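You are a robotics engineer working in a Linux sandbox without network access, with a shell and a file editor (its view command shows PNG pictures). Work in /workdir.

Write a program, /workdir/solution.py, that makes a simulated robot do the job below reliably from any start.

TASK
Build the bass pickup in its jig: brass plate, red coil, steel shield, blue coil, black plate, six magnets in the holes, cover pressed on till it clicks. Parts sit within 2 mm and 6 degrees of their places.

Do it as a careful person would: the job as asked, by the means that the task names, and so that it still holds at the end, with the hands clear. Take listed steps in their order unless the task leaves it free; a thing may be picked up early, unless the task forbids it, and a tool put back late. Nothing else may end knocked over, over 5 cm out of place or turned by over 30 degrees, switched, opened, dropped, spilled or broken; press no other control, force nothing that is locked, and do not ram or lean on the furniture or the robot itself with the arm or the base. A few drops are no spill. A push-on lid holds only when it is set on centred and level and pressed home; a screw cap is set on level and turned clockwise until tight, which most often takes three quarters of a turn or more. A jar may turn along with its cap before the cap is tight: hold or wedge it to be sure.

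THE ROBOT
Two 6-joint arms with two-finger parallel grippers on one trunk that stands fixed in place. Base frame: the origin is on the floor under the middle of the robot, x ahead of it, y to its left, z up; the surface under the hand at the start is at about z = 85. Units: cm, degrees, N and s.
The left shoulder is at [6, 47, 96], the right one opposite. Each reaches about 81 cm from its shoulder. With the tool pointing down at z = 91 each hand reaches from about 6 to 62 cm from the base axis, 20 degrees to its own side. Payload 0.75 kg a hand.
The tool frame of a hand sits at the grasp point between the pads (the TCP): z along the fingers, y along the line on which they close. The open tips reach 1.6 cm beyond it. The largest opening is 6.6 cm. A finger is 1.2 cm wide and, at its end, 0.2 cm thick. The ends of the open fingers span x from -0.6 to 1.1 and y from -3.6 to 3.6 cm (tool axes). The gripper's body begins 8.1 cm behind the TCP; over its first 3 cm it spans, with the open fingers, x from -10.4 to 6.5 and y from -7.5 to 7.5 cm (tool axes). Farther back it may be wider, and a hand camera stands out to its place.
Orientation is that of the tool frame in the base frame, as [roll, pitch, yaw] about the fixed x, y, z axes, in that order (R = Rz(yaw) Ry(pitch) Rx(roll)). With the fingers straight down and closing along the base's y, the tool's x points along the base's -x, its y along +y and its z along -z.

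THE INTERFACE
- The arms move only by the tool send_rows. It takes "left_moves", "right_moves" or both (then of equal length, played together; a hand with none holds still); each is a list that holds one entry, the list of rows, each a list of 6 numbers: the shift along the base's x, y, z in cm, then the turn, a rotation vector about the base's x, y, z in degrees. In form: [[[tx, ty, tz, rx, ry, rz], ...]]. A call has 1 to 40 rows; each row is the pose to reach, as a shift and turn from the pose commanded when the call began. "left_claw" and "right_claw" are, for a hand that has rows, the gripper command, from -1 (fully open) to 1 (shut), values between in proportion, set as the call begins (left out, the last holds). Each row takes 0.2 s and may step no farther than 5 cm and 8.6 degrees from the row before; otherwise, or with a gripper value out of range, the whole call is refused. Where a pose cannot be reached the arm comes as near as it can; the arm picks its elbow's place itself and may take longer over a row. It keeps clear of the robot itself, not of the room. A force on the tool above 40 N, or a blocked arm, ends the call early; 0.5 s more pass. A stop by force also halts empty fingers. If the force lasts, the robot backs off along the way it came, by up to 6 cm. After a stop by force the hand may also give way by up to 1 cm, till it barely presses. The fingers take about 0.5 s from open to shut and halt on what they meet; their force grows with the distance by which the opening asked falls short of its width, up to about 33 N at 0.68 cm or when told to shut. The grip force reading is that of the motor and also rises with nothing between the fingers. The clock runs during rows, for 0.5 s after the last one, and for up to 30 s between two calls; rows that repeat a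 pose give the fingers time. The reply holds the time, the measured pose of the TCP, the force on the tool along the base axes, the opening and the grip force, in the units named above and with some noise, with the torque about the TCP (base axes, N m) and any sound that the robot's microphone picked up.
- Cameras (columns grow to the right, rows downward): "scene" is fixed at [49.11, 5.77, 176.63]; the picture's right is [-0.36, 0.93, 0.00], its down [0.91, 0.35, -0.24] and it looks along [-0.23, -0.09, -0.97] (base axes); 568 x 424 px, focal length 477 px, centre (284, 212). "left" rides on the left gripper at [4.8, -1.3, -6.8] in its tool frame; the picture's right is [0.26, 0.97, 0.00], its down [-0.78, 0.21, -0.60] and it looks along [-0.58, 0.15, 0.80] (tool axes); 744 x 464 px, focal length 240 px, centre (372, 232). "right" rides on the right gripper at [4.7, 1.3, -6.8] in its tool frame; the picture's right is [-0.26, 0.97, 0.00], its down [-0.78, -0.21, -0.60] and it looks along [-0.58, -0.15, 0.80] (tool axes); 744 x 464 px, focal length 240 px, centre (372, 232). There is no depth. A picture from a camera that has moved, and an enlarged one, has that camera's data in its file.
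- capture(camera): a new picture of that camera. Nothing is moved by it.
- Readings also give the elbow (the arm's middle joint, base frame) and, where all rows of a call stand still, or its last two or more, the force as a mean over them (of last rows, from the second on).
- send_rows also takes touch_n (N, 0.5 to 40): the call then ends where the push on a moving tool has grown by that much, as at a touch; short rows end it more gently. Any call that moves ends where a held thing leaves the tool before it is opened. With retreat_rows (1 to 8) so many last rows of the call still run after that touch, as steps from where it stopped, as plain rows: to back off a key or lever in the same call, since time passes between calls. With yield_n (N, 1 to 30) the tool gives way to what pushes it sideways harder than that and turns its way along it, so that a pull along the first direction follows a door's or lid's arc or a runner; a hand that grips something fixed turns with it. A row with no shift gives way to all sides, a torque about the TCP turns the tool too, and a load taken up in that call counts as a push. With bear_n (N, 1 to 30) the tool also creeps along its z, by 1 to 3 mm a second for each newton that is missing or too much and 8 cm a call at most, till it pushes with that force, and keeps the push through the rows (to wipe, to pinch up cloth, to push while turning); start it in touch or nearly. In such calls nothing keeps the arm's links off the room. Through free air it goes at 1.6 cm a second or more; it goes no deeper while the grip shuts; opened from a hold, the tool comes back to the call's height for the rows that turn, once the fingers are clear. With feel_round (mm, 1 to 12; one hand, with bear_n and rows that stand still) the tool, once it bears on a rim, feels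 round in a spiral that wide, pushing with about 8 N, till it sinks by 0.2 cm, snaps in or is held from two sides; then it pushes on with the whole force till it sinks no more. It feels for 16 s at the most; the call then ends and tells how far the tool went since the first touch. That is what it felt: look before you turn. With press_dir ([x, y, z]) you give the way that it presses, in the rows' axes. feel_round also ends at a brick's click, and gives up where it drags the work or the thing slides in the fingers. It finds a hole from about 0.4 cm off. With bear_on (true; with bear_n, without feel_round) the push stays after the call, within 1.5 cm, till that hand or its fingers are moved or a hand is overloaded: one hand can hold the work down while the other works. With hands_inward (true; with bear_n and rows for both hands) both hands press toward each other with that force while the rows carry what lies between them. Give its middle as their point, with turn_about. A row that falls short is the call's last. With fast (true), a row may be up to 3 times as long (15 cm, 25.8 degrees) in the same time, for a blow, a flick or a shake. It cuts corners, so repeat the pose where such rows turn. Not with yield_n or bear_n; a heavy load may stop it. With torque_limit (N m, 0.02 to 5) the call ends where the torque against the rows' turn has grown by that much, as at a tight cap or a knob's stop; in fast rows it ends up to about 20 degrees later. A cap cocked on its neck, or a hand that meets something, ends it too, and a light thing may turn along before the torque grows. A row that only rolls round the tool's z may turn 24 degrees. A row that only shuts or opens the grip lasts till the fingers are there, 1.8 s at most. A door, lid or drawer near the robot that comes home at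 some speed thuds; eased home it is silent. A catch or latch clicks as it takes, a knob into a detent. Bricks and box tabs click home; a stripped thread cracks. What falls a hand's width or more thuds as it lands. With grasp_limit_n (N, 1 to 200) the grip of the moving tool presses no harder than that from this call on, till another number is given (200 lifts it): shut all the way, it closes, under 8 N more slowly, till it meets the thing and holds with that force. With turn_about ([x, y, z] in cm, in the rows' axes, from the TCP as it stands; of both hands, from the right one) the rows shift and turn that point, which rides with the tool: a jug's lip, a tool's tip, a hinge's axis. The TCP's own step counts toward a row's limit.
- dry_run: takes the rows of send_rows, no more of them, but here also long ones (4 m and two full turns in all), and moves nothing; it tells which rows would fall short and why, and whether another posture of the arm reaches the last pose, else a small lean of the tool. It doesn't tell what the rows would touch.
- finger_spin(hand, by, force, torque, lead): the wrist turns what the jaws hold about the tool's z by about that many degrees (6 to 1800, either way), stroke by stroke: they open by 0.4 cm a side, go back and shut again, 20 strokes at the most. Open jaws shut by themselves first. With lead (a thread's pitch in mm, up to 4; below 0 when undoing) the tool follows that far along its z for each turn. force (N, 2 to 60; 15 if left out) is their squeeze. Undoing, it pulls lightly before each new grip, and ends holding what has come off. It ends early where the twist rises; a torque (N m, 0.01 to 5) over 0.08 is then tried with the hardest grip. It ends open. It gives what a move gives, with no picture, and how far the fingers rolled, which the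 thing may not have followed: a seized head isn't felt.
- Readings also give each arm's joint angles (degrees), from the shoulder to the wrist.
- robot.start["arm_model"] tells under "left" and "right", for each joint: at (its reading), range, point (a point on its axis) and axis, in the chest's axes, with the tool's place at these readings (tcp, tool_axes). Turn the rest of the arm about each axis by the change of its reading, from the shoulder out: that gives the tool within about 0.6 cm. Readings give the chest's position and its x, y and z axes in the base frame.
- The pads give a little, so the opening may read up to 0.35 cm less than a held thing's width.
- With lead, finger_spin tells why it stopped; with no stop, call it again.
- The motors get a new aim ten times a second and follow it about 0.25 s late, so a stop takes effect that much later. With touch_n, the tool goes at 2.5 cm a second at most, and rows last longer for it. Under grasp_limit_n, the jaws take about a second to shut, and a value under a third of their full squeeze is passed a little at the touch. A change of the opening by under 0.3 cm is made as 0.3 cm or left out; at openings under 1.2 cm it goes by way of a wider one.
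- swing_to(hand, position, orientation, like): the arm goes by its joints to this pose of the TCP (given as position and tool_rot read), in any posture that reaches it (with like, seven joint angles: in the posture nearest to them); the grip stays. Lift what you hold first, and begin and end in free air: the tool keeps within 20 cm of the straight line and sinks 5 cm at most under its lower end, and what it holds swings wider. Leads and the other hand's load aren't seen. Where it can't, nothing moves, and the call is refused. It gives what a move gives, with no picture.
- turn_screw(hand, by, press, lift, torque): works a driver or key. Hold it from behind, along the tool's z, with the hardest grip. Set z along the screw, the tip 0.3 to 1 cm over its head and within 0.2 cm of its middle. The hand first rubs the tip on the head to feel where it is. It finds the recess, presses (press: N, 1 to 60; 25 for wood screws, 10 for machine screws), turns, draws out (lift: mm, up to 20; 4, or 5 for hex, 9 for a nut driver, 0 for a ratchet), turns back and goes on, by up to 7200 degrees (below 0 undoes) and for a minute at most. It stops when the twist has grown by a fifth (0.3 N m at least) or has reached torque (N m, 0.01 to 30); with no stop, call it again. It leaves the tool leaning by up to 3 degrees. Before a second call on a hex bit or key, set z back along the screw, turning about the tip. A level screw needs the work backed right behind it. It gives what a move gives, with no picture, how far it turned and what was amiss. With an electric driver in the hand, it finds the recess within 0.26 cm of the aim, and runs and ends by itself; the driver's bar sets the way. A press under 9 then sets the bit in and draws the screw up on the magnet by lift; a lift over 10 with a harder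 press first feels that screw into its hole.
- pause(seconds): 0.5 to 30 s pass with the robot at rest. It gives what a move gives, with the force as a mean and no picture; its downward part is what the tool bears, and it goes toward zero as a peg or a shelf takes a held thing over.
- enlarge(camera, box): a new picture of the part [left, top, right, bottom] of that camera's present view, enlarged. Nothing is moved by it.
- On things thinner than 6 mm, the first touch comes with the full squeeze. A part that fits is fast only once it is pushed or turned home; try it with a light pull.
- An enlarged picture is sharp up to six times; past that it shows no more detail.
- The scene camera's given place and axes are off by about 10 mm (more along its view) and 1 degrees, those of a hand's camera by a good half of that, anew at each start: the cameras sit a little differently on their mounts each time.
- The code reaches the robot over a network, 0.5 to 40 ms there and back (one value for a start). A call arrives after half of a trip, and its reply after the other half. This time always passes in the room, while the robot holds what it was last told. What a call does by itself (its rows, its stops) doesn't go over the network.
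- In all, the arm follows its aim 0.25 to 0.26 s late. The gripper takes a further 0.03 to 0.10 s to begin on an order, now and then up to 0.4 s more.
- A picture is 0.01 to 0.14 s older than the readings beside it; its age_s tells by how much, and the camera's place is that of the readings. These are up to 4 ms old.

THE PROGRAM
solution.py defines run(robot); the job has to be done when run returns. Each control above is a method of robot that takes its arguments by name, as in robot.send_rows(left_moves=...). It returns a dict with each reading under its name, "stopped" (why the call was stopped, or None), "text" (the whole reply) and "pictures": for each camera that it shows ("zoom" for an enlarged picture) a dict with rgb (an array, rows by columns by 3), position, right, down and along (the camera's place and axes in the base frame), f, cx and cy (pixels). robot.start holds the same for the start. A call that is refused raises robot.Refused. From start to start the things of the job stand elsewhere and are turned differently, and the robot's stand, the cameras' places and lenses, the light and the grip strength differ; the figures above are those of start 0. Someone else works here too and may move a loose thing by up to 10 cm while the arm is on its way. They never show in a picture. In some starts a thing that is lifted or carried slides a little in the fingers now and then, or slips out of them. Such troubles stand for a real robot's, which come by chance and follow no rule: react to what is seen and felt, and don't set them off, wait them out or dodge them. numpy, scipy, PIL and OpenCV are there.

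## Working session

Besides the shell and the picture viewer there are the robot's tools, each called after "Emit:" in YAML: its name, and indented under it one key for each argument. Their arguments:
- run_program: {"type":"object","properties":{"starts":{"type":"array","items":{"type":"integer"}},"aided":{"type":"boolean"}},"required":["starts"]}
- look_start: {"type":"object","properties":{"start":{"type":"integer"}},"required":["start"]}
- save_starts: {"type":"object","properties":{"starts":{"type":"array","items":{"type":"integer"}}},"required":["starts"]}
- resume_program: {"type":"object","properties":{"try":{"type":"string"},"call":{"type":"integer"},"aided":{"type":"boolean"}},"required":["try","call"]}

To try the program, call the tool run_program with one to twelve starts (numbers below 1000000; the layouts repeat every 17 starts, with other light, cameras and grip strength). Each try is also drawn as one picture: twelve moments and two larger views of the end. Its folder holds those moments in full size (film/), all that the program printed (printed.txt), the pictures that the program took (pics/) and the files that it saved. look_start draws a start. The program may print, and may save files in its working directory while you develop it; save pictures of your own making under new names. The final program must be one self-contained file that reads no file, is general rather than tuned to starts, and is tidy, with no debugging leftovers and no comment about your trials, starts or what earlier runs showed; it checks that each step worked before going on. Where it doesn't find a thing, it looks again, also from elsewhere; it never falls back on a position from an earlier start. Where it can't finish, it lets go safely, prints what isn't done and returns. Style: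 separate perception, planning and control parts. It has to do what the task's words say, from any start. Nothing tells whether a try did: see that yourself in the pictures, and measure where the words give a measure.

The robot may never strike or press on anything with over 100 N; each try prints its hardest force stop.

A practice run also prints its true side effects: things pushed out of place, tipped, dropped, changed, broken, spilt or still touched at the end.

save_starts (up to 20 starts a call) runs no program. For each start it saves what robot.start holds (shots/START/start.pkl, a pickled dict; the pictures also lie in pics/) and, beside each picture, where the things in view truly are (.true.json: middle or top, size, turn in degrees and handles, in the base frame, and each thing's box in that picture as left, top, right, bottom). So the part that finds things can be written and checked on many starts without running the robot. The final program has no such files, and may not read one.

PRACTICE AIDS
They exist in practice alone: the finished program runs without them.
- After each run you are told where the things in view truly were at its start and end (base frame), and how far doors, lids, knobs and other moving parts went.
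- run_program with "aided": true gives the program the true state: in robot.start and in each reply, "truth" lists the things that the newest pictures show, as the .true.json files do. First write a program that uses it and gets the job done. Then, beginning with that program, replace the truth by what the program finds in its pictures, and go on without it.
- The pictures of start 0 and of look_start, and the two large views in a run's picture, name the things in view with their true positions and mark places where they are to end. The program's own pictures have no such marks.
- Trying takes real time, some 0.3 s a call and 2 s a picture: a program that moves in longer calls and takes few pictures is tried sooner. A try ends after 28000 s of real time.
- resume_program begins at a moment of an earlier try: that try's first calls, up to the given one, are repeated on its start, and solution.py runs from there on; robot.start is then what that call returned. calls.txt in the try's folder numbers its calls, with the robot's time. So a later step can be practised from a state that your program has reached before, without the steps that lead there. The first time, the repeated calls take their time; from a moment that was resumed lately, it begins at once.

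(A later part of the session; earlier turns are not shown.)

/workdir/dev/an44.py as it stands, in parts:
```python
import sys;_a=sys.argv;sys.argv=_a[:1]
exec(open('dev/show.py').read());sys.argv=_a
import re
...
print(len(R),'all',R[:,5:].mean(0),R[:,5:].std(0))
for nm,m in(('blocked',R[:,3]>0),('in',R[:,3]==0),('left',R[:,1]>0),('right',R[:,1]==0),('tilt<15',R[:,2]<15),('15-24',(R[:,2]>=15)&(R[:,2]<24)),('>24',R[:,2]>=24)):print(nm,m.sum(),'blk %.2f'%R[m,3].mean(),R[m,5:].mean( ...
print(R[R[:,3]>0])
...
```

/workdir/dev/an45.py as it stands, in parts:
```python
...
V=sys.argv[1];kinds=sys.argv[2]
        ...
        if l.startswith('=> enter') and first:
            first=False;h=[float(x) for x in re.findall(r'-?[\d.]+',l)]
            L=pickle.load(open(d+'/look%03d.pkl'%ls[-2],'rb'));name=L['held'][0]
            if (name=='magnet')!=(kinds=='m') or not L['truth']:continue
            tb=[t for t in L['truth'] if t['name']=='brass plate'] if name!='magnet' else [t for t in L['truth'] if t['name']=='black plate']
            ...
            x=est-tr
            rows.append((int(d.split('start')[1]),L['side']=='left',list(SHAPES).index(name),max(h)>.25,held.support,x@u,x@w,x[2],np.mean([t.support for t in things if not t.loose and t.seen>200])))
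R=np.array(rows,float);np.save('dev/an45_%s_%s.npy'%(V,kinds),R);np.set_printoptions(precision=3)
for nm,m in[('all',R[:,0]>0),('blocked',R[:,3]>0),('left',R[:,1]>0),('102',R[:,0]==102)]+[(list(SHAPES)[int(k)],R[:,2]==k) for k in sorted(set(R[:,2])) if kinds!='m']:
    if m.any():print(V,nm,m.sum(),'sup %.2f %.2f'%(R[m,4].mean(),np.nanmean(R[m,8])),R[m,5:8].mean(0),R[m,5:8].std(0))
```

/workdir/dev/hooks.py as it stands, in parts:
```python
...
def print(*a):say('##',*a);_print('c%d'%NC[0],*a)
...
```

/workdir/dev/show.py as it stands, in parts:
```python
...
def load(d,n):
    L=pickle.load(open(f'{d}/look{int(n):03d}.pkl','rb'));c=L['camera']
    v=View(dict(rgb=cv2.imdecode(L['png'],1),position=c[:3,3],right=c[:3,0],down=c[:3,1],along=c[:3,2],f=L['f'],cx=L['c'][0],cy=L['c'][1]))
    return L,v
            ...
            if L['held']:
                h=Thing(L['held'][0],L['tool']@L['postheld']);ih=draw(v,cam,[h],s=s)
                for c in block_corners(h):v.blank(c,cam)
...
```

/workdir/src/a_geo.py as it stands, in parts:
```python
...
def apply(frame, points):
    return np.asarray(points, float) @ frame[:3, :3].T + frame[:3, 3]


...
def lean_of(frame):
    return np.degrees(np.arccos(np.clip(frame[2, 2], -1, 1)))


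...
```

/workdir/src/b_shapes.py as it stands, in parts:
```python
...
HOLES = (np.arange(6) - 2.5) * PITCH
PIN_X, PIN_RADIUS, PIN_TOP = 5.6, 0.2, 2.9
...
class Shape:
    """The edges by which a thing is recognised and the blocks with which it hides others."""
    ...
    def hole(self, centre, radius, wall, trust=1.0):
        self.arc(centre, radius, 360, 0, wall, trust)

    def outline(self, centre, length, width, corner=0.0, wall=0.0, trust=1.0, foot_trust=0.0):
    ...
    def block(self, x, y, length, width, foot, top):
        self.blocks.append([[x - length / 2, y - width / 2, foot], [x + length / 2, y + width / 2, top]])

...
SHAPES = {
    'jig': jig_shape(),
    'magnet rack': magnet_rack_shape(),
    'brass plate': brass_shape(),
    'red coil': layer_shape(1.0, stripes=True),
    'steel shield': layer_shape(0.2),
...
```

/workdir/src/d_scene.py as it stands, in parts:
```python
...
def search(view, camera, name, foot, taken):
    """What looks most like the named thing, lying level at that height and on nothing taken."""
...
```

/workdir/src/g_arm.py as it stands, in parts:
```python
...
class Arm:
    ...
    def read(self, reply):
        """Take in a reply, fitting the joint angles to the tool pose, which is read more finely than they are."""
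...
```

Emit:
run_program:
  starts: [88,96,122,123,124,125,126,127]
  aided: true

```text
start 88: the program ran to its end; ended at 853 s after 551 calls; force stops 0; side effects: none; picture: runs/029_start88/film.png
truly, at the start (base frame, cm): brass plate middle [47.4, 5.8, 87.7], turned 1.0 degrees; red coil middle [47.6, -7.0, 86.8], turned 1.0 degrees; steel shield middle [47.7, -13.2, 86.4], turned 1.0 degrees; blue coil middle [47.4, 12.2, 86.8], turned 1.0 degrees; black plate middle [47.5, -0.8, 86.4], turned 1.0 degrees; pole magnet middle [32.2, -9.9, 86.9], turned -81.0 degrees; pole magnet middle [32.8, -13.8, 86.9], turned -81.0 degrees; pole magnet middle [33.4, -17.8, 86.9], turned -81.0 degrees; pole magnet middle [36.0, -9.3, 86.9], turned -81.0 degrees; pole magnet middle [36.6, -13.3, 86.9], turned -81.0 degrees; pole magnet middle [37.2, -17.2, 86.9], turned -81.0 degrees; pickup cover middle [47.3, 18.8, 87.6], turned 1.0 degrees; magnet rack middle [34.7, -13.6, 85.7], turned -81.0 degrees; pickup parts rack middle [47.5, 2.6, 85.6], turned -89.0 degrees; sanding block middle [63.0, 4.0, 86.5], turned -10.0 degrees; felt buffing block middle [63.0, -8.0, 86.5], turned -78.0 degrees
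truly, at the end (base frame, cm): brass plate middle [34.6, 9.0, 87.8], turned -90.0 degrees; black plate middle [34.6, 9.0, 89.2], turned 90.0 degrees; pole magnet middle [34.6, 11.5, 88.3], turned -73.0 degrees; pole magnet middle [34.6, 8.1, 88.3], turned -81.0 degrees; pole magnet middle [34.6, 4.7, 88.3], turned -71.0 degrees; pole magnet middle [34.6, 13.2, 88.3], turned -79.0 degrees; pole magnet middle [34.6, 9.8, 88.3], turned -66.0 degrees; pole magnet middle [34.6, 6.4, 88.3], turned -93.0 degrees; pickup cover middle [34.6, 9.0, 88.3], turned -89.0 degrees; magnet rack middle [34.6, -13.9, 85.7], turned -82.0 degrees
c25 Trying again, as the brass plate is not where it was.
c145 Trying again, as the steel shield is not where it was.
c201 Trying again, as the blue coil is not where it was.
c275 Trying again, as the magnet is not where it was.
c345 Trying again, as the magnet is not where it was.
c359 Trying again, as the magnet is not where it was.
c499 Trying again, as the cover is not where it was.
c548 The pickup is built.
 [M] bra:o red:xxxo [M] ste:xo [M] blu:o bla:o [M] mag:o mag:o [M] mag:o mag:xo mag:o mag:o [M] cov:o

start 96: the program ran to its end; ended at 744 s after 505 calls; force stops 0; side effects: none; picture: runs/029_start96/film.png
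truly, at the start (base frame, cm): brass plate middle [42.2, 9.7, 87.7], turned 2.0 degrees; red coil middle [42.6, -3.1, 86.8], turned 2.0 degrees; steel shield middle [42.8, -9.3, 86.4], turned 2.0 degrees; blue coil middle [42.0, 16.1, 86.8], turned 2.0 degrees; black plate middle [42.4, 3.1, 86.4], turned 2.0 degrees; pole magnet middle [26.6, -4.5, 86.9], turned -87.0 degrees; pole magnet middle [26.8, -8.5, 86.9], turned -87.0 degrees; pole magnet middle [27.1, -12.5, 86.9], turned -87.0 degrees; pole magnet middle [30.4, -4.3, 86.9], turned -87.0 degrees; pole magnet middle [30.6, -8.3, 86.9], turned -87.0 degrees; pole magnet middle [30.8, -12.3, 86.9], turned -87.0 degrees; pickup cover middle [41.8, 22.7, 87.6], turned 2.0 degrees; magnet rack middle [28.7, -8.4, 85.7], turned -87.0 degrees; pickup parts rack middle [42.3, 6.5, 85.6], turned -88.0 degrees; sanding block middle [58.0, 4.0, 86.5], turned -10.0 degrees; felt buffing block middle [58.0, -8.0, 86.5], turned -78.0 degrees
truly, at the end (base frame, cm): brass plate middle [29.6, 9.0, 87.8], turned -90.0 degrees; black plate middle [29.6, 9.0, 89.2], turned -90.0 degrees; pole magnet middle [29.6, 11.5, 88.3], turned -77.0 degrees; pole magnet middle [29.6, 8.2, 88.3], turned -85.0 degrees; pole magnet middle [29.6, 4.7, 88.3], turned -59.0 degrees; pole magnet middle [29.6, 13.2, 88.3], turned -75.0 degrees; pole magnet middle [29.6, 9.9, 88.3], turned -77.0 degrees; pole magnet middle [29.6, 6.4, 88.3], turned -74.0 degrees; pickup cover middle [29.6, 9.0, 88.3], turned -90.0 degrees; magnet rack middle [28.7, -8.4, 85.7], turned -87.0 degrees; pickup parts rack middle [42.3, 6.5, 85.6], turned -88.0 degrees
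c25 Trying again, as the brass plate is not where it was.
c141 Trying again, as the steel shield is not where it was.
c195 Trying again, as the blue coil is not where it was.
c337 Trying again, as the magnet is not where it was.
c351 Trying again, as the magnet is not where it was.
c502 The pickup is built.
 [M] bra:wo red:xo [M] ste:xo [M] blu:o bla:o [M] mag:o mag:o [M] mag:o mag:o mag:o mag:o [M] cov:o

start 122: the program ran to its end; ended at 789 s after 507 calls; force stops 0; side effects: none; picture: runs/029_start122/film.png
truly, at the start (base frame, cm): brass plate middle [47.4, 5.8, 87.7], turned 1.0 degrees; red coil middle [47.6, -7.0, 86.8], turned 1.0 degrees; steel shield middle [47.7, -13.2, 86.4], turned 1.0 degrees; blue coil middle [47.4, 12.2, 86.8], turned 1.0 degrees; black plate middle [47.5, -0.8, 86.4], turned 1.0 degrees; pole magnet middle [32.2, -9.9, 86.9], turned -81.0 degrees; pole magnet middle [32.8, -13.8, 86.9], turned -81.0 degrees; pole magnet middle [33.4, -17.8, 86.9], turned -81.0 degrees; pole magnet middle [36.0, -9.3, 86.9], turned -81.0 degrees; pole magnet middle [36.6, -13.3, 86.9], turned -81.0 degrees; pole magnet middle [37.2, -17.2, 86.9], turned -81.0 degrees; pickup cover middle [47.3, 18.8, 87.6], turned 1.0 degrees; magnet rack middle [34.7, -13.6, 85.7], turned -81.0 degrees; pickup parts rack middle [47.5, 2.6, 85.6], turned -89.0 degrees; felt buffing block middle [63.0, -8.0, 86.5], turned -78.0 degrees; wax tin lid middle [65.0, -18.0, 87.9], turned -90.0 degrees
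truly, at the end (base frame, cm): brass plate middle [34.6, 9.0, 87.8], turned -90.0 degrees; black plate middle [34.6, 9.0, 89.2], turned 90.0 degrees; pole magnet middle [34.6, 11.5, 88.3], turned -65.0 degrees; pole magnet middle [34.6, 8.2, 88.3], turned -72.0 degrees; pole magnet middle [34.6, 4.8, 88.3], turned -69.0 degrees; pole magnet middle [34.6, 13.2, 88.3], turned -71.0 degrees; pole magnet middle [34.6, 9.9, 88.3], turned -68.0 degrees; pole magnet middle [34.6, 6.4, 88.3], turned -80.0 degrees; pickup cover middle [34.6, 9.0, 88.3], turned -90.0 degrees; magnet rack middle [34.5, -13.5, 85.7], turned -82.0 degrees
c25 Trying again, as the brass plate is not where it was.
c119 Trying again, as the steel shield is not where it was.
c177 Trying again, as the blue coil is not where it was.
c255 Trying again, as the magnet is not where it was.
c331 Trying again, as the magnet is not where it was.
c345 Trying again, as the magnet is not where it was.
c504 The pickup is built.
 [M] bra:o red:xo [M] ste:xo [M] blu:o bla:o [M] mag:o mag:o [M] mag:o mag:o mag:o mag:o [M] cov:o

start 123: the program ran to its end; ended at 803 s after 503 calls; force stops 0; side effects: none; picture: runs/029_start123/film.png
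truly, at the start (base frame, cm): brass plate middle [47.5, 6.2, 87.7], turned -2.0 degrees; red coil middle [47.0, -6.5, 86.8], turned -2.0 degrees; steel shield middle [46.8, -12.7, 86.4], turned -2.0 degrees; blue coil middle [47.7, 12.6, 86.8], turned -2.0 degrees; black plate middle [47.2, -0.3, 86.4], turned -2.0 degrees; pole magnet middle [31.4, -19.5, 86.9], turned -94.0 degrees; pole magnet middle [31.2, -23.5, 86.9], turned -94.0 degrees; pole magnet middle [30.9, -27.5, 86.9], turned -94.0 degrees; pole magnet middle [35.2, -19.7, 86.9], turned -94.0 degrees; pole magnet middle [35.0, -23.7, 86.9], turned -94.0 degrees; pole magnet middle [34.7, -27.7, 86.9], turned -94.0 degrees; pickup cover middle [48.0, 19.2, 87.6], turned -2.0 degrees; magnet rack middle [33.1, -23.6, 85.7], turned -94.0 degrees; pickup parts rack middle [47.4, 3.1, 85.6], turned -92.0 degrees; felt buffing block middle [63.0, -18.0, 86.5], turned -78.0 degrees; sanding block middle [63.0, -6.0, 86.5], turned -10.0 degrees
truly, at the end (base frame, cm): brass plate middle [34.6, -1.0, 87.8], turned -90.0 degrees; black plate middle [34.6, -0.9, 89.2], turned -90.0 degrees; pole magnet middle [34.6, 3.3, 88.3], turned -75.0 degrees; pole magnet middle [34.6, -0.1, 88.3], turned -76.0 degrees; pole magnet middle [34.6, -3.5, 88.3], turned -69.0 degrees; pole magnet middle [34.6, 1.6, 88.3], turned -75.0 degrees; pole magnet middle [34.6, -1.8, 88.3], turned -81.0 degrees; pole magnet middle [34.6, -5.2, 88.3], turned -100.0 degrees; pickup cover middle [34.6, -1.0, 88.3], turned -90.0 degrees; magnet rack middle [33.0, -23.7, 85.7], turned -93.0 degrees
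c25 Trying again, as the brass plate is not where it was.
c89 Trying again, as the right hand was stopped: stopped in row 6 (right hand): the held thing left the tool; the commanded pose is now the measured one.
c142 Trying again, as the steel shield is not where it was.
c186 Trying again, as the blue coil is not where it was.
c265 Trying again, as the magnet is not where it was.
c338 Trying again, as the magnet is not where it was.
c351 Trying again, as the magnet is not where it was.
c500 The pickup is built.
 [M] bra:wo red:o [M] ste:o [M] blu:o bla:o [M] mag:o mag:o [M] mag:o mag:o mag:o mag:o [M] cov:o

start 124: the program ran to its end; ended at 639 s after 448 calls; force stops 0; side effects: none; picture: runs/029_start124/film.png
truly, at the start (base frame, cm): brass plate middle [42.4, 1.9, 87.7], turned -1.0 degrees; red coil middle [42.2, -10.9, 86.8], turned -1.0 degrees; steel shield middle [42.1, -17.1, 86.4], turned -1.0 degrees; blue coil middle [42.5, 8.3, 86.8], turned -1.0 degrees; black plate middle [42.3, -4.7, 86.4], turned -1.0 degrees; pole magnet middle [28.1, -16.1, 86.9], turned -105.0 degrees; pole magnet middle [27.1, -19.9, 86.9], turned -105.0 degrees; pole magnet middle [26.0, -23.8, 86.9], turned -105.0 degrees; pole magnet middle [31.8, -17.0, 86.9], turned -105.0 degrees; pole magnet middle [30.7, -20.9, 86.9], turned -105.0 degrees; pole magnet middle [29.7, -24.8, 86.9], turned -105.0 degrees; pickup cover middle [42.6, 14.9, 87.6], turned -1.0 degrees; magnet rack middle [28.9, -20.4, 85.7], turned -105.0 degrees; pickup parts rack middle [42.3, -1.3, 85.6], turned -91.0 degrees; wax tin lid middle [60.0, -28.0, 87.9], turned -90.0 degrees; felt buffing block middle [58.0, -18.0, 86.5], turned -78.0 degrees
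truly, at the end (base frame, cm): brass plate middle [29.6, -1.0, 87.8], turned -90.0 degrees; black plate middle [29.6, -1.0, 89.2], turned 90.0 degrees; pole magnet middle [29.6, 1.6, 88.3], turned -93.0 degrees; pole magnet middle [29.6, -1.8, 88.3], turned -99.0 degrees; pole magnet middle [29.6, -5.2, 88.3], turned -93.0 degrees; pole magnet middle [29.6, -0.1, 88.3], turned -88.0 degrees; pole magnet middle [29.6, -3.5, 88.3], turned -94.0 degrees; pole magnet middle [29.6, 3.3, 88.3], turned -83.0 degrees; pickup cover middle [29.6, -1.0, 88.3], turned -89.0 degrees; magnet rack middle [28.7, -20.7, 85.7], turned -105.0 degrees; wax tin lid middle [60.0, -28.0, 87.9], turned -90.0 degrees; wax tin middle [60.0, -28.0, 86.4], turned -90.0 degrees
c25 Trying again, as the brass plate is not where it was.
c211 Trying again, as the magnet is not where it was.
c213 Trying again, as the magnet is not where it was.
c445 The pickup is built.
 [M] bra:o red:o [M] ste:o [M] blu:o bla:o [M] mag:o mag:o [M] mag:o mag:o mag:xo mag:o [M] cov:o

start 125: the program ran to its end; ended at 760 s after 490 calls; force stops 0; side effects: none; picture: runs/029_start125/film.png
truly, at the start (base frame, cm): brass plate middle [47.4, 0.6, 87.7], turned -1.0 degrees; red coil middle [47.1, -12.2, 86.8], turned -1.0 degrees; steel shield middle [47.0, -18.4, 86.4], turned -1.0 degrees; blue coil middle [47.5, 7.0, 86.8], turned -1.0 degrees; black plate middle [47.2, -6.0, 86.4], turned -1.0 degrees; pole magnet middle [33.1, -14.3, 86.9], turned -97.0 degrees; pole magnet middle [32.6, -18.2, 86.9], turned -97.0 degrees; pole magnet middle [32.1, -22.2, 86.9], turned -97.0 degrees; pole magnet middle [36.9, -14.7, 86.9], turned -97.0 degrees; pole magnet middle [36.4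, -18.7, 86.9], turned -97.0 degrees; pole magnet middle [35.9, -22.7, 86.9], turned -97.0 degrees; pickup cover middle [47.6, 13.6, 87.6], turned -1.0 degrees; magnet rack middle [34.5, -18.5, 85.7], turned -97.0 degrees; pickup parts rack middle [47.3, -2.6, 85.6], turned -91.0 degrees; felt buffing block middle [63.0, -18.0, 86.5], turned -78.0 degrees; sanding block middle [63.0, -6.0, 86.5], turned -10.0 degrees
truly, at the end (base frame, cm): brass plate middle [34.6, -1.0, 87.8], turned -90.0 degrees; black plate middle [34.6, -0.9, 89.2], turned 90.0 degrees; pole magnet middle [34.6, 1.6, 88.3], turned -88.0 degrees; pole magnet middle [34.6, -0.1, 88.3], turned -82.0 degrees; pole magnet middle [34.6, -3.5, 88.3], turned -81.0 degrees; pole magnet middle [34.6, 3.3, 88.3], turned -78.0 degrees; pole magnet middle [34.6, -1.8, 88.3], turned -81.0 degrees; pole magnet middle [34.6, -5.2, 88.3], turned -73.0 degrees; pickup cover middle [34.6, -1.0, 88.3], turned -90.0 degrees; magnet rack middle [34.1, -19.0, 85.7], turned -96.0 degrees
c26 Trying again, as the brass plate is not where it was.
c106 Trying again, as the steel shield is not where it was.
c152 Trying again, as the blue coil is not where it was.
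c262 Trying again, as the magnet is not where it was.
c295 Trying again, as the magnet is not where it was.
c308 Trying again, as the magnet is not where it was.
c437 Trying again, as the cover is not where it was.
c487 The pickup is built.
 [M] bra:o red:o [M] ste:o [M] blu:o bla:o [M] mag:o mag:o [M] mag:o mag:o mag:o mag:o [M] cov:o

start 126: the program ran to its end; ended at 764 s after 483 calls; force stops 0; side effects: none; picture: runs/029_start126/film.png
truly, at the start (base frame, cm): brass plate middle [42.8, 16.9, 87.7], turned 2.0 degrees; red coil middle [43.2, 4.1, 86.8], turned 2.0 degrees; steel shield middle [43.5, -2.1, 86.4], turned 2.0 degrees; blue coil middle [42.6, 23.3, 86.8], turned 2.0 degrees; black plate middle [43.0, 10.3, 86.4], turned 2.0 degrees; pole magnet middle [27.4, -8.0, 86.9], turned -89.0 degrees; pole magnet middle [27.5, -12.0, 86.9], turned -89.0 degrees; pole magnet middle [27.5, -16.0, 86.9], turned -89.0 degrees; pole magnet middle [31.2, -7.9, 86.9], turned -89.0 degrees; pole magnet middle [31.3, -11.9, 86.9], turned -89.0 degrees; pole magnet middle [31.3, -15.9, 86.9], turned -89.0 degrees; pickup cover middle [42.3, 29.9, 87.6], turned 2.0 degrees; magnet rack middle [29.4, -12.0, 85.7], turned -89.0 degrees; pickup parts rack middle [42.9, 13.7, 85.6], turned -88.0 degrees; felt buffing block middle [58.0, -8.0, 86.5], turned -78.0 degrees; sanding block middle [58.0, 4.0, 86.5], turned -10.0 degrees
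truly, at the end (base frame, cm): brass plate middle [29.6, 9.0, 87.8], turned -90.0 degrees; black plate middle [29.6, 9.0, 89.2], turned -90.0 degrees; pole magnet middle [29.6, 11.5, 88.3], turned -77.0 degrees; pole magnet middle [29.6, 8.1, 88.3], turned -81.0 degrees; pole magnet middle [29.6, 4.7, 88.3], turned -80.0 degrees; pole magnet middle [29.6, 13.2, 88.3], turned -78.0 degrees; pole magnet middle [29.6, 9.8, 88.3], turned -75.0 degrees; pole magnet middle [29.6, 6.4, 88.3], turned -73.0 degrees; pickup cover middle [29.6, 9.0, 88.3], turned -90.0 degrees; magnet rack middle [29.2, -12.0, 85.7], turned -90.0 degrees; pickup parts rack middle [42.9, 13.7, 85.6], turned -88.0 degrees
c25 Trying again, as the brass plate is not where it was.
c110 Trying again, as the steel shield is not where it was.
c157 Trying again, as the blue coil is not where it was.
c226 Trying again, as the magnet is not where it was.
c296 Trying again, as the magnet is not where it was.
c310 Trying again, as the magnet is not where it was.
c429 Trying again, as the cover is not where it was.
c480 The pickup is built.
 [M] bra:wo red:o [M] ste:o [M] blu:o bla:o [M] mag:o mag:o [M] mag:o mag:o mag:o mag:o [M] cov:o

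start 127: the program ran to its end; ended at 772 s after 484 calls; force stops 0; side effects: none; picture: runs/029_start127/film.png
truly, at the start (base frame, cm): brass plate middle [47.4, 6.8, 87.7], turned 0.0 degrees; red coil middle [47.3, -6.0, 86.8], turned 0.0 degrees; steel shield middle [47.3, -12.2, 86.4], turned 0.0 degrees; blue coil middle [47.4, 13.2, 86.8], turned 0.0 degrees; black plate middle [47.3, 0.2, 86.4], turned 0.0 degrees; pole magnet middle [32.5, -3.9, 86.9], turned -94.0 degrees; pole magnet middle [32.2, -7.9, 86.9], turned -94.0 degrees; pole magnet middle [31.9, -11.9, 86.9], turned -94.0 degrees; pole magnet middle [36.3, -4.2, 86.9], turned -94.0 degrees; pole magnet middle [36.0, -8.2, 86.9], turned -94.0 degrees; pole magnet middle [35.7, -12.2, 86.9], turned -94.0 degrees; pickup cover middle [47.5, 19.8, 87.6], turned 0.0 degrees; magnet rack middle [34.1, -8.1, 85.7], turned -94.0 degrees; pickup parts rack middle [47.4, 3.6, 85.6], turned -90.0 degrees; sanding block middle [63.0, 4.0, 86.5], turned -10.0 degrees; felt buffing block middle [63.0, -8.0, 86.5], turned -78.0 degrees
truly, at the end (base frame, cm): black plate middle [34.6, 9.0, 89.2], turned -90.0 degrees; pole magnet middle [34.6, 13.2, 88.3], turned -93.0 degrees; pole magnet middle [34.6, 9.8, 88.3], turned -87.0 degrees; pole magnet middle [34.6, 6.4, 88.3], turned -59.0 degrees; pole magnet middle [34.6, 11.5, 88.3], turned -89.0 degrees; pole magnet middle [34.6, 8.1, 88.3], turned -91.0 degrees; pole magnet middle [34.6, 4.7, 88.3], turned -74.0 degrees; pickup cover middle [34.6, 9.0, 88.3], turned -90.0 degrees; magnet rack middle [34.0, -8.1, 85.7], turned -94.0 degrees
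c25 Trying again, as the brass plate is not where it was.
c101 Trying again, as the steel shield is not where it was.
c145 Trying again, as the blue coil is not where it was.
c224 Trying again, as the magnet is not where it was.
c291 Trying again, as the magnet is not where it was.
c305 Trying again, as the magnet is not where it was.
c431 Trying again, as the cover is not where it was.
c481 The pickup is built.
 [M] bra:o red:o [M] ste:o [M] blu:o bla:o [M] mag:o mag:o [M] mag:o mag:o mag:o mag:o [M] cov:o
```

```bash
cd /workdir; cat > dev/an46.py <<'EOF'
import glob,re,sys,numpy as np
np.set_printoptions(precision=2,suppress=True,linewidth=200)
num=lambda l:np.array([float(x) for x in re.findall(r'-?\d+\.\d*',l[l.index('['):])])
R=[]
for d in sorted(sum([glob.glob('runs/%s_start*'%r) for r in sys.argv[1:]],[])):
    T=open(d+'/trace.txt').read().split('\n')
    for i,l in enumerate(T):
        if l.startswith('== take'):w=l.split();name=w[2];side=w[-5];tilt=int(w[-3]);k=0
        if l.startswith('=> enter'):
            k+=1
            if name in('magnet','brass'):continue
            h=num(l);st=num(T[i-3]);sk=num(T[i-2]);R.append((name,side,tilt,h.max()>=.25,st))
            if h.max()>=.25:print(d[5:],name,side[0],tilt,'#%d'%k,'h',h,re.search(r'n=\d',T[i-3])[0],st,'sink',sk[:3],'B' if T[i-2].endswith('B') else '',re.search(r'L\d+',T[i-1])[0])
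for n in('red','steel','blue','black','cover'):
    for lo,hi in((0,10),(10,20),(20,45)):
        r=[x for x in R if x[0]==n and lo<=x[2]<hi]
        if r:print(n,lo,hi,len(r),sum(x[3] for x in r),'yaw rms ok %.2f'%np.sqrt(np.mean([x[4][5]**2 for x in r if not x[3]])))
EOF
python dev/an46.py 021 026 027 028 029
```

```text
021_start63 steel r 16 #1 h [0.49 0.58] n=6 [ 0.05 -0.02  0.06  0.38 -0.7  -0.42] sink [-0.03 -0.11 -0.58] B L25
021_start63 black l 12 #1 h [-0.06  0.31] n=3 [-0.01  0.02 -0.03 -1.01 -0.59  0.16] sink [-0.03  0.02 -0.01]  L42
021_start65 steel r 18 #1 h [0.54 0.54] n=5 [ 0.04 -0.    0.04 -0.53 -0.01 -0.31] sink [-0.06 -0.11 -0.57] B L24
026_start96 red r 16 #1 h [0.46 0.49] n=3 [-0.03  0.   -0.02  0.6  -0.12 -0.12] sink [-0.02 -0.06 -0.49] B L23
026_start97 steel r 16 #1 h [0.67 0.64] n=3 [ 0.02  0.    0.02  0.37 -0.13  0.25] sink [-0.05 -0.19 -0.67] B L35
027_start105 steel r 24 #1 h [0.5  0.61] n=1 [-0.01  0.02 -0.08 -0.87  0.86 -0.27] sink [-0.04 -0.04 -0.66] B L24
027_start108 steel r 0 #1 h [ 0.34 -0.27] n=7 [ 0.04 -0.03  0.03  0.41 -0.39  0.42] sink [-0.   -0.01  0.12]  L25
027_start99 red r 22 #1 h [0.57 0.43] n=7 [ 0.02 -0.02 -0.01 -0.37  0.09 -0.18] sink [-0.03 -0.02 -0.51] B L18
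027_start99 red r 22 #2 h [0.51 0.48] n=3 [-0.   -0.02 -0.05 -0.47  0.92 -0.23] sink [-0.03 -0.04 -0.52] B L21
027_start99 steel r 18 #1 h [-0.74  0.5 ] n=2 [-0.03  0.02  0.04 -0.13  0.26 -0.25] sink [ 0.02 -0.03 -0.12] B L32
028_start111 red r 22 #1 h [0.59 0.52] n=5 [-0.02 -0.01 -0.08 -0.1   0.12  0.1 ] sink [ 0.   -0.01 -0.56] B L17
028_start112 red r 6 #1 h [ 0.35 -0.24] n=5 [ 0.01  0.01  0.06 -0.48  0.15  0.57] sink [-0.05  0.01  0.02]  L17
029_start122 red r 24 #1 h [0.5  0.44] n=1 [-0.01  0.02 -0.07  0.03  0.09 -0.06] sink [-0.06 -0.06 -0.48] B L22
029_start122 steel r 24 #1 h [0.48 0.52] n=5 [-0.03  0.04  0.   -0.76  0.55 -0.66] sink [-0.01 -0.09 -0.55] B L37
029_start88 red r 24 #1 h [0.53 0.43] n=7 [-0.02 -0.01  0.02  0.05 -0.32 -0.08] sink [-0.03 -0.   -0.47] B L22
029_start88 red r 24 #2 h [0.45 0.46] n=5 [ 0.02 -0.01 -0.05  0.73 -0.39 -0.16] sink [-0.06  0.04 -0.42] B L25
029_start88 red r 24 #3 h [0.58 0.58] n=3 [ 0.    0.01  0.06  0.69 -0.38 -0.27] sink [-0.04 -0.05 -0.57] B L29
029_start88 steel r 24 #1 h [0.45 0.48] n=3 [ 0.02  0.02  0.06 -0.11  0.08 -0.05] sink [-0.02 -0.04 -0.51] B L44
029_start96 red r 16 #1 h [0.52 0.51] n=3 [ 0.02 -0.01 -0.01 -0.5  -0.07  0.57] sink [-0.08 -0.1  -0.54] B L27
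029_start96 steel r 16 #1 h [0.53 0.49] n=1 [-0.02  0.02  0.03  0.38 -0.29  0.3 ] sink [-0.04 -0.05 -0.5 ] B L42
red 0 10 22 1 yaw rms ok 0.18
red 10 20 15 2 yaw rms ok 0.23
red 20 45 17 7 yaw rms ok 0.24
steel 0 10 20 1 yaw rms ok 0.28
steel 10 20 23 5 yaw rms ok 0.20
steel 20 45 10 3 yaw rms ok 0.13
blue 0 10 37 0 yaw rms ok 0.20
blue 10 20 5 0 yaw rms ok 0.30
blue 20 45 2 0 yaw rms ok 0.28
black 0 10 11 0 yaw rms ok 0.28
black 10 20 16 1 yaw rms ok 0.27
black 20 45 18 0 yaw rms ok 0.24
cover 0 10 39 0 yaw rms ok 0.21
cover 10 20 4 0 yaw rms ok 0.12
```

```bash
cd /workdir && cat > dev/an47.py <<'EOF'
import sys;_a=sys.argv;sys.argv=_a[:1]
exec(open('dev/show.py').read());sys.argv=_a
import re
np.set_printoptions(precision=3,suppress=True,linewidth=200)
rows=[];N=['red coil','steel shield','blue coil','black plate']
for d in sorted(sum([glob.glob('runs/%s_start*'%r) for r in sys.argv[1:]],[])):
    T=open(d+'/trace.txt').read().split('\n');ls=[]
    for l in T:
        m=re.match(r'  L(\d+) ',l)
        if m:ls.append(int(m[1]))
        if l.startswith('=> enter'):
            h=[float(x) for x in re.findall(r'-?[\d.]+',l)]
            for k in((-2,-1) if max(h)>.25 else(-2,)):
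              L=pickle.load(open(d+'/look%03d.pkl'%ls[k],'rb'))
              if not L['held'] or L['held'][0] not in N or not L['truth']:continue
              name=L['held'][0];H=L['tool']@L['postheld'];B=[f for n,f in L['post'] if n=='brass plate'][0]
              tb=[t for t in L['truth'] if t['name']=='brass plate'];tm=[t for t in L['truth'] if t['name']==name]
              if not tb or not tm:continue
              est=apply(H,[0,0,SHAPES[name].size[2]/2])-apply(B,[0,0,1.45]);tr=np.array(tm[0]['centre'])-tb[0]['centre'];tr[2]=tm[0]['centre'][2]-87.85
              u=np.array([0,-1. if L['side']=='left' else 1,0]);e=est-tr
              rows.append((int(d.split('start')[1]),L['side']=='left',180-lean_of(L['tool']),max(h)>.25,N.index(name),k,ls[k],e@u,e[0],e[2]))
R=np.array(rows,float)
for k in range(4):
  for nm,m in(('r<14',(R[:,1]==0)&(R[:,2]<14)),('r>14',(R[:,1]==0)&(R[:,2]>=14)),('l<14',(R[:,1]==1)&(R[:,2]<14)),('l>14',(R[:,1]==1)&(R[:,2]>=14)),('blk',R[:,3]>0)):
    m=m&(R[:,4]==k)&(R[:,5]==-2)
    if m.sum()>2:print(N[k],nm,m.sum(),'blk %.2f'%R[m,3].mean(),R[m,7:].mean(0),R[m,7:].std(0))
m=(R[:,3]>0)&(R[:,5]==-1);print('after',R[m,7:].mean(0),R[m,7:].std(0))
EOF
python dev/an47.py 021 026 027 028 029; python dev/show.py runs/029_start88 21 22 28 29 crop=222,0,522,330 s=2 cols=4
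```

```text
red coil r<14 23 blk 0.04 [-0.018 -0.004  0.026] [0.04  0.028 0.042]
red coil r>14 29 blk 0.31 [-0.049 -0.01   0.055] [0.062 0.031 0.042]
red coil blk 10 blk 1.00 [-0.074 -0.019  0.072] [0.041 0.022 0.034]
steel shield r<14 23 blk 0.04 [-0.008  0.015  0.025] [0.048 0.033 0.03 ]
steel shield r>14 30 blk 0.27 [-0.02  -0.001  0.035] [0.048 0.039 0.035]
steel shield blk 9 blk 1.00 [-0.043 -0.001  0.037] [0.041 0.033 0.031]
blue coil l<14 39 blk 0.00 [-0.013  0.008  0.043] [0.04  0.034 0.033]
blue coil l>14 5 blk 0.00 [-0.031 -0.     0.048] [0.025 0.039 0.016]
black plate r<14 6 blk 0.00 [ 0.046 -0.016 -0.057] [0.06  0.058 0.038]
black plate r>14 20 blk 0.00 [ 0.026 -0.002 -0.018] [0.055 0.036 0.047]
black plate l<14 13 blk 0.08 [0.007 0.005 0.029] [0.054 0.042 0.039]
black plate l>14 6 blk 0.00 [0.053 0.027 0.02 ] [0.052 0.02  0.037]
after [-0.059  0.009  0.066] [0.048 0.027 0.032]
```

View /workdir/dev/a.png

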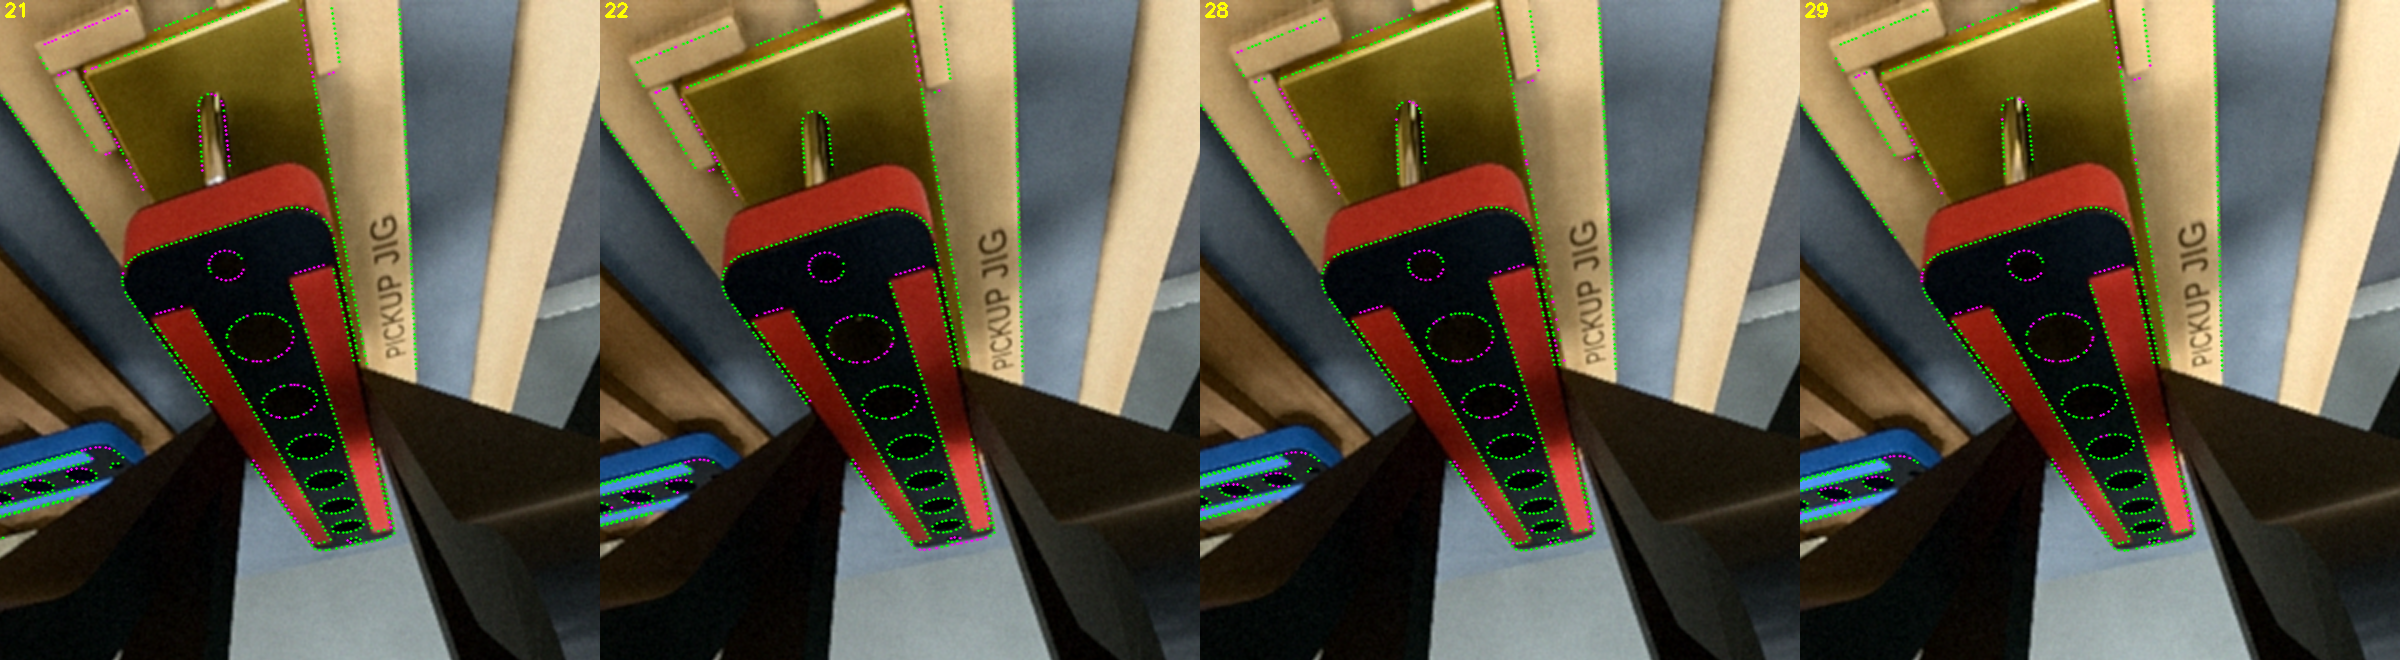

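```bash
cd /workdir && python dev/show.py runs/029_start88 21 crop=272,70,412,190 s=6 cols=1 && cp dev/a.png dev/b.png && python dev/show.py runs/029_start88 21 crop=272,70,412,190 s=6 cols=1 raw && python -c "
import cv2,numpy as np
g=lambda f:(255*(cv2.imread(f)/255.)**.55).astype(np.uint8)
cv2.imwrite('dev/a.png',np.hstack([g('dev/a.png'),g('dev/b.png')]))"
```

```text
(no output)
```

View /workdir/dev/a.png

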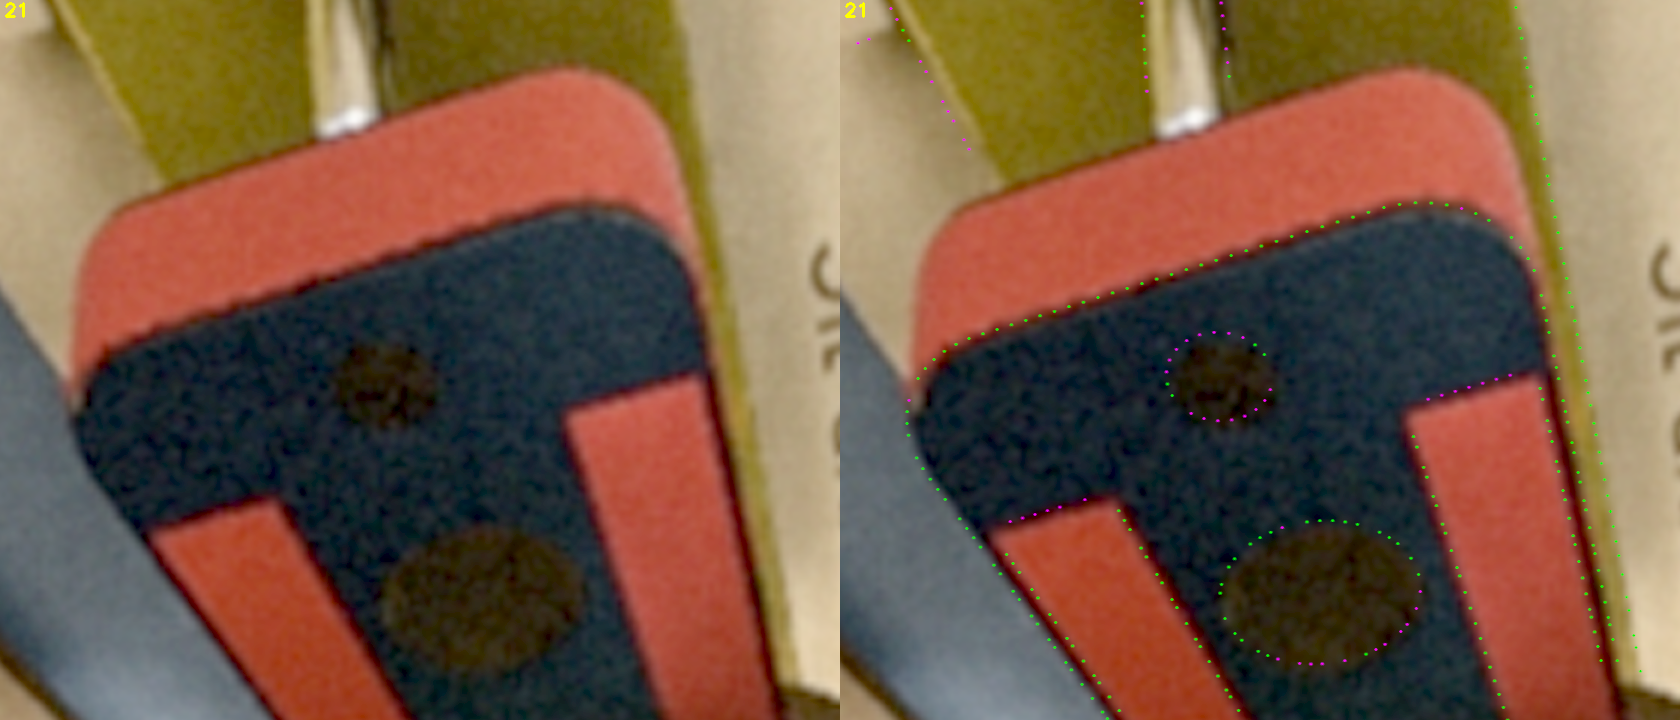

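```bash
cd /workdir && cat > dev/var.py <<'EOF'
if V!='v0':
    TH=float(V[1:])
    def coil():
        shape=Shape(12.2,2.7,1.0)
        shape.outline((0,0,1.0),12.19,2.69,0.53,TH,foot_trust=1.0)
        shape.block(0,0,12.2,2.7,0,1.0)
        for x in HOLES:shape.hole((x,0,1.0),0.492,1.0)
        for side in(-1,1):
            shape.hole((side*PIN_X,0,1.0),0.215,1.0);shape.outline((0,side*0.97,1.0),10.41,0.58)
        return shape
    SHAPES['red coil']=SHAPES['blue coil']=coil()
EOF
sed -i "s/if (name=='magnet')!=(kinds=='m') or not L\['truth'\]:continue/if (name=='magnet')!=(kinds=='m') or not L['truth'] or kinds=='c' and 'coil' not in name:continue/; s/np.mean(\[t.support for t in things if not t.loose and t.seen>200\])))/np.mean([t.support for t in things if not t.loose and t.seen>200]+[.88]),180-lean_of(L['tool'])))/; s/('102',R\[:,0\]==102)\]/('tilt',R[:,9]>14),('flat',R[:,9]<14)]/" dev/an45.py
export OMP_NUM_THREADS=1 OPENBLAS_NUM_THREADS=1
time (python dev/an45.py v0 c 021 026 027 028 029 & python dev/an45.py t0.08 c 021 026 027 028 029; wait)
```

```text
v0 all 86 sup 0.87 0.87 [-0.015  0.004  0.038] [0.049 0.033 0.038]
v0 blocked 6 sup 0.84 0.84 [-0.071 -0.014  0.068] [0.042 0.023 0.038]
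v0 left 45 sup 0.90 0.88 [-0.014  0.01   0.044] [0.041 0.035 0.032]
v0 tilt 24 sup 0.85 0.85 [-0.03   0.     0.044] [0.053 0.032 0.04 ]
v0 flat 62 sup 0.89 0.87 [-0.009  0.006  0.036] [0.046 0.034 0.038]
v0 red coil 43 sup 0.85 0.86 [-0.013 -0.001  0.033] [0.056 0.03  0.043]
v0 blue coil 43 sup 0.90 0.88 [-0.016  0.009  0.043] [0.04  0.036 0.032]
t0.08 all 86 sup 0.88 0.87 [-0.01   0.003  0.038] [0.05  0.033 0.041]
t0.08 blocked 6 sup 0.89 0.84 [-0.041 -0.011  0.054] [0.03  0.025 0.037]
t0.08 left 45 sup 0.90 0.88 [-0.017  0.008  0.048] [0.047 0.035 0.036]
t0.08 tilt 24 sup 0.87 0.85 [-0.014  0.002  0.035] [0.056 0.03  0.043]
t0.08 flat 62 sup 0.89 0.87 [-0.008  0.004  0.04 ] [0.047 0.034 0.04 ]
t0.08 red coil 43 sup 0.87 0.86 [-0.001 -0.     0.029] [0.051 0.029 0.043]
t0.08 blue coil 43 sup 0.90 0.87 [-0.019  0.007  0.048] [0.047 0.036 0.037]
real	2m9.242s
user	4m10.656s
sys	0m5.643s
```

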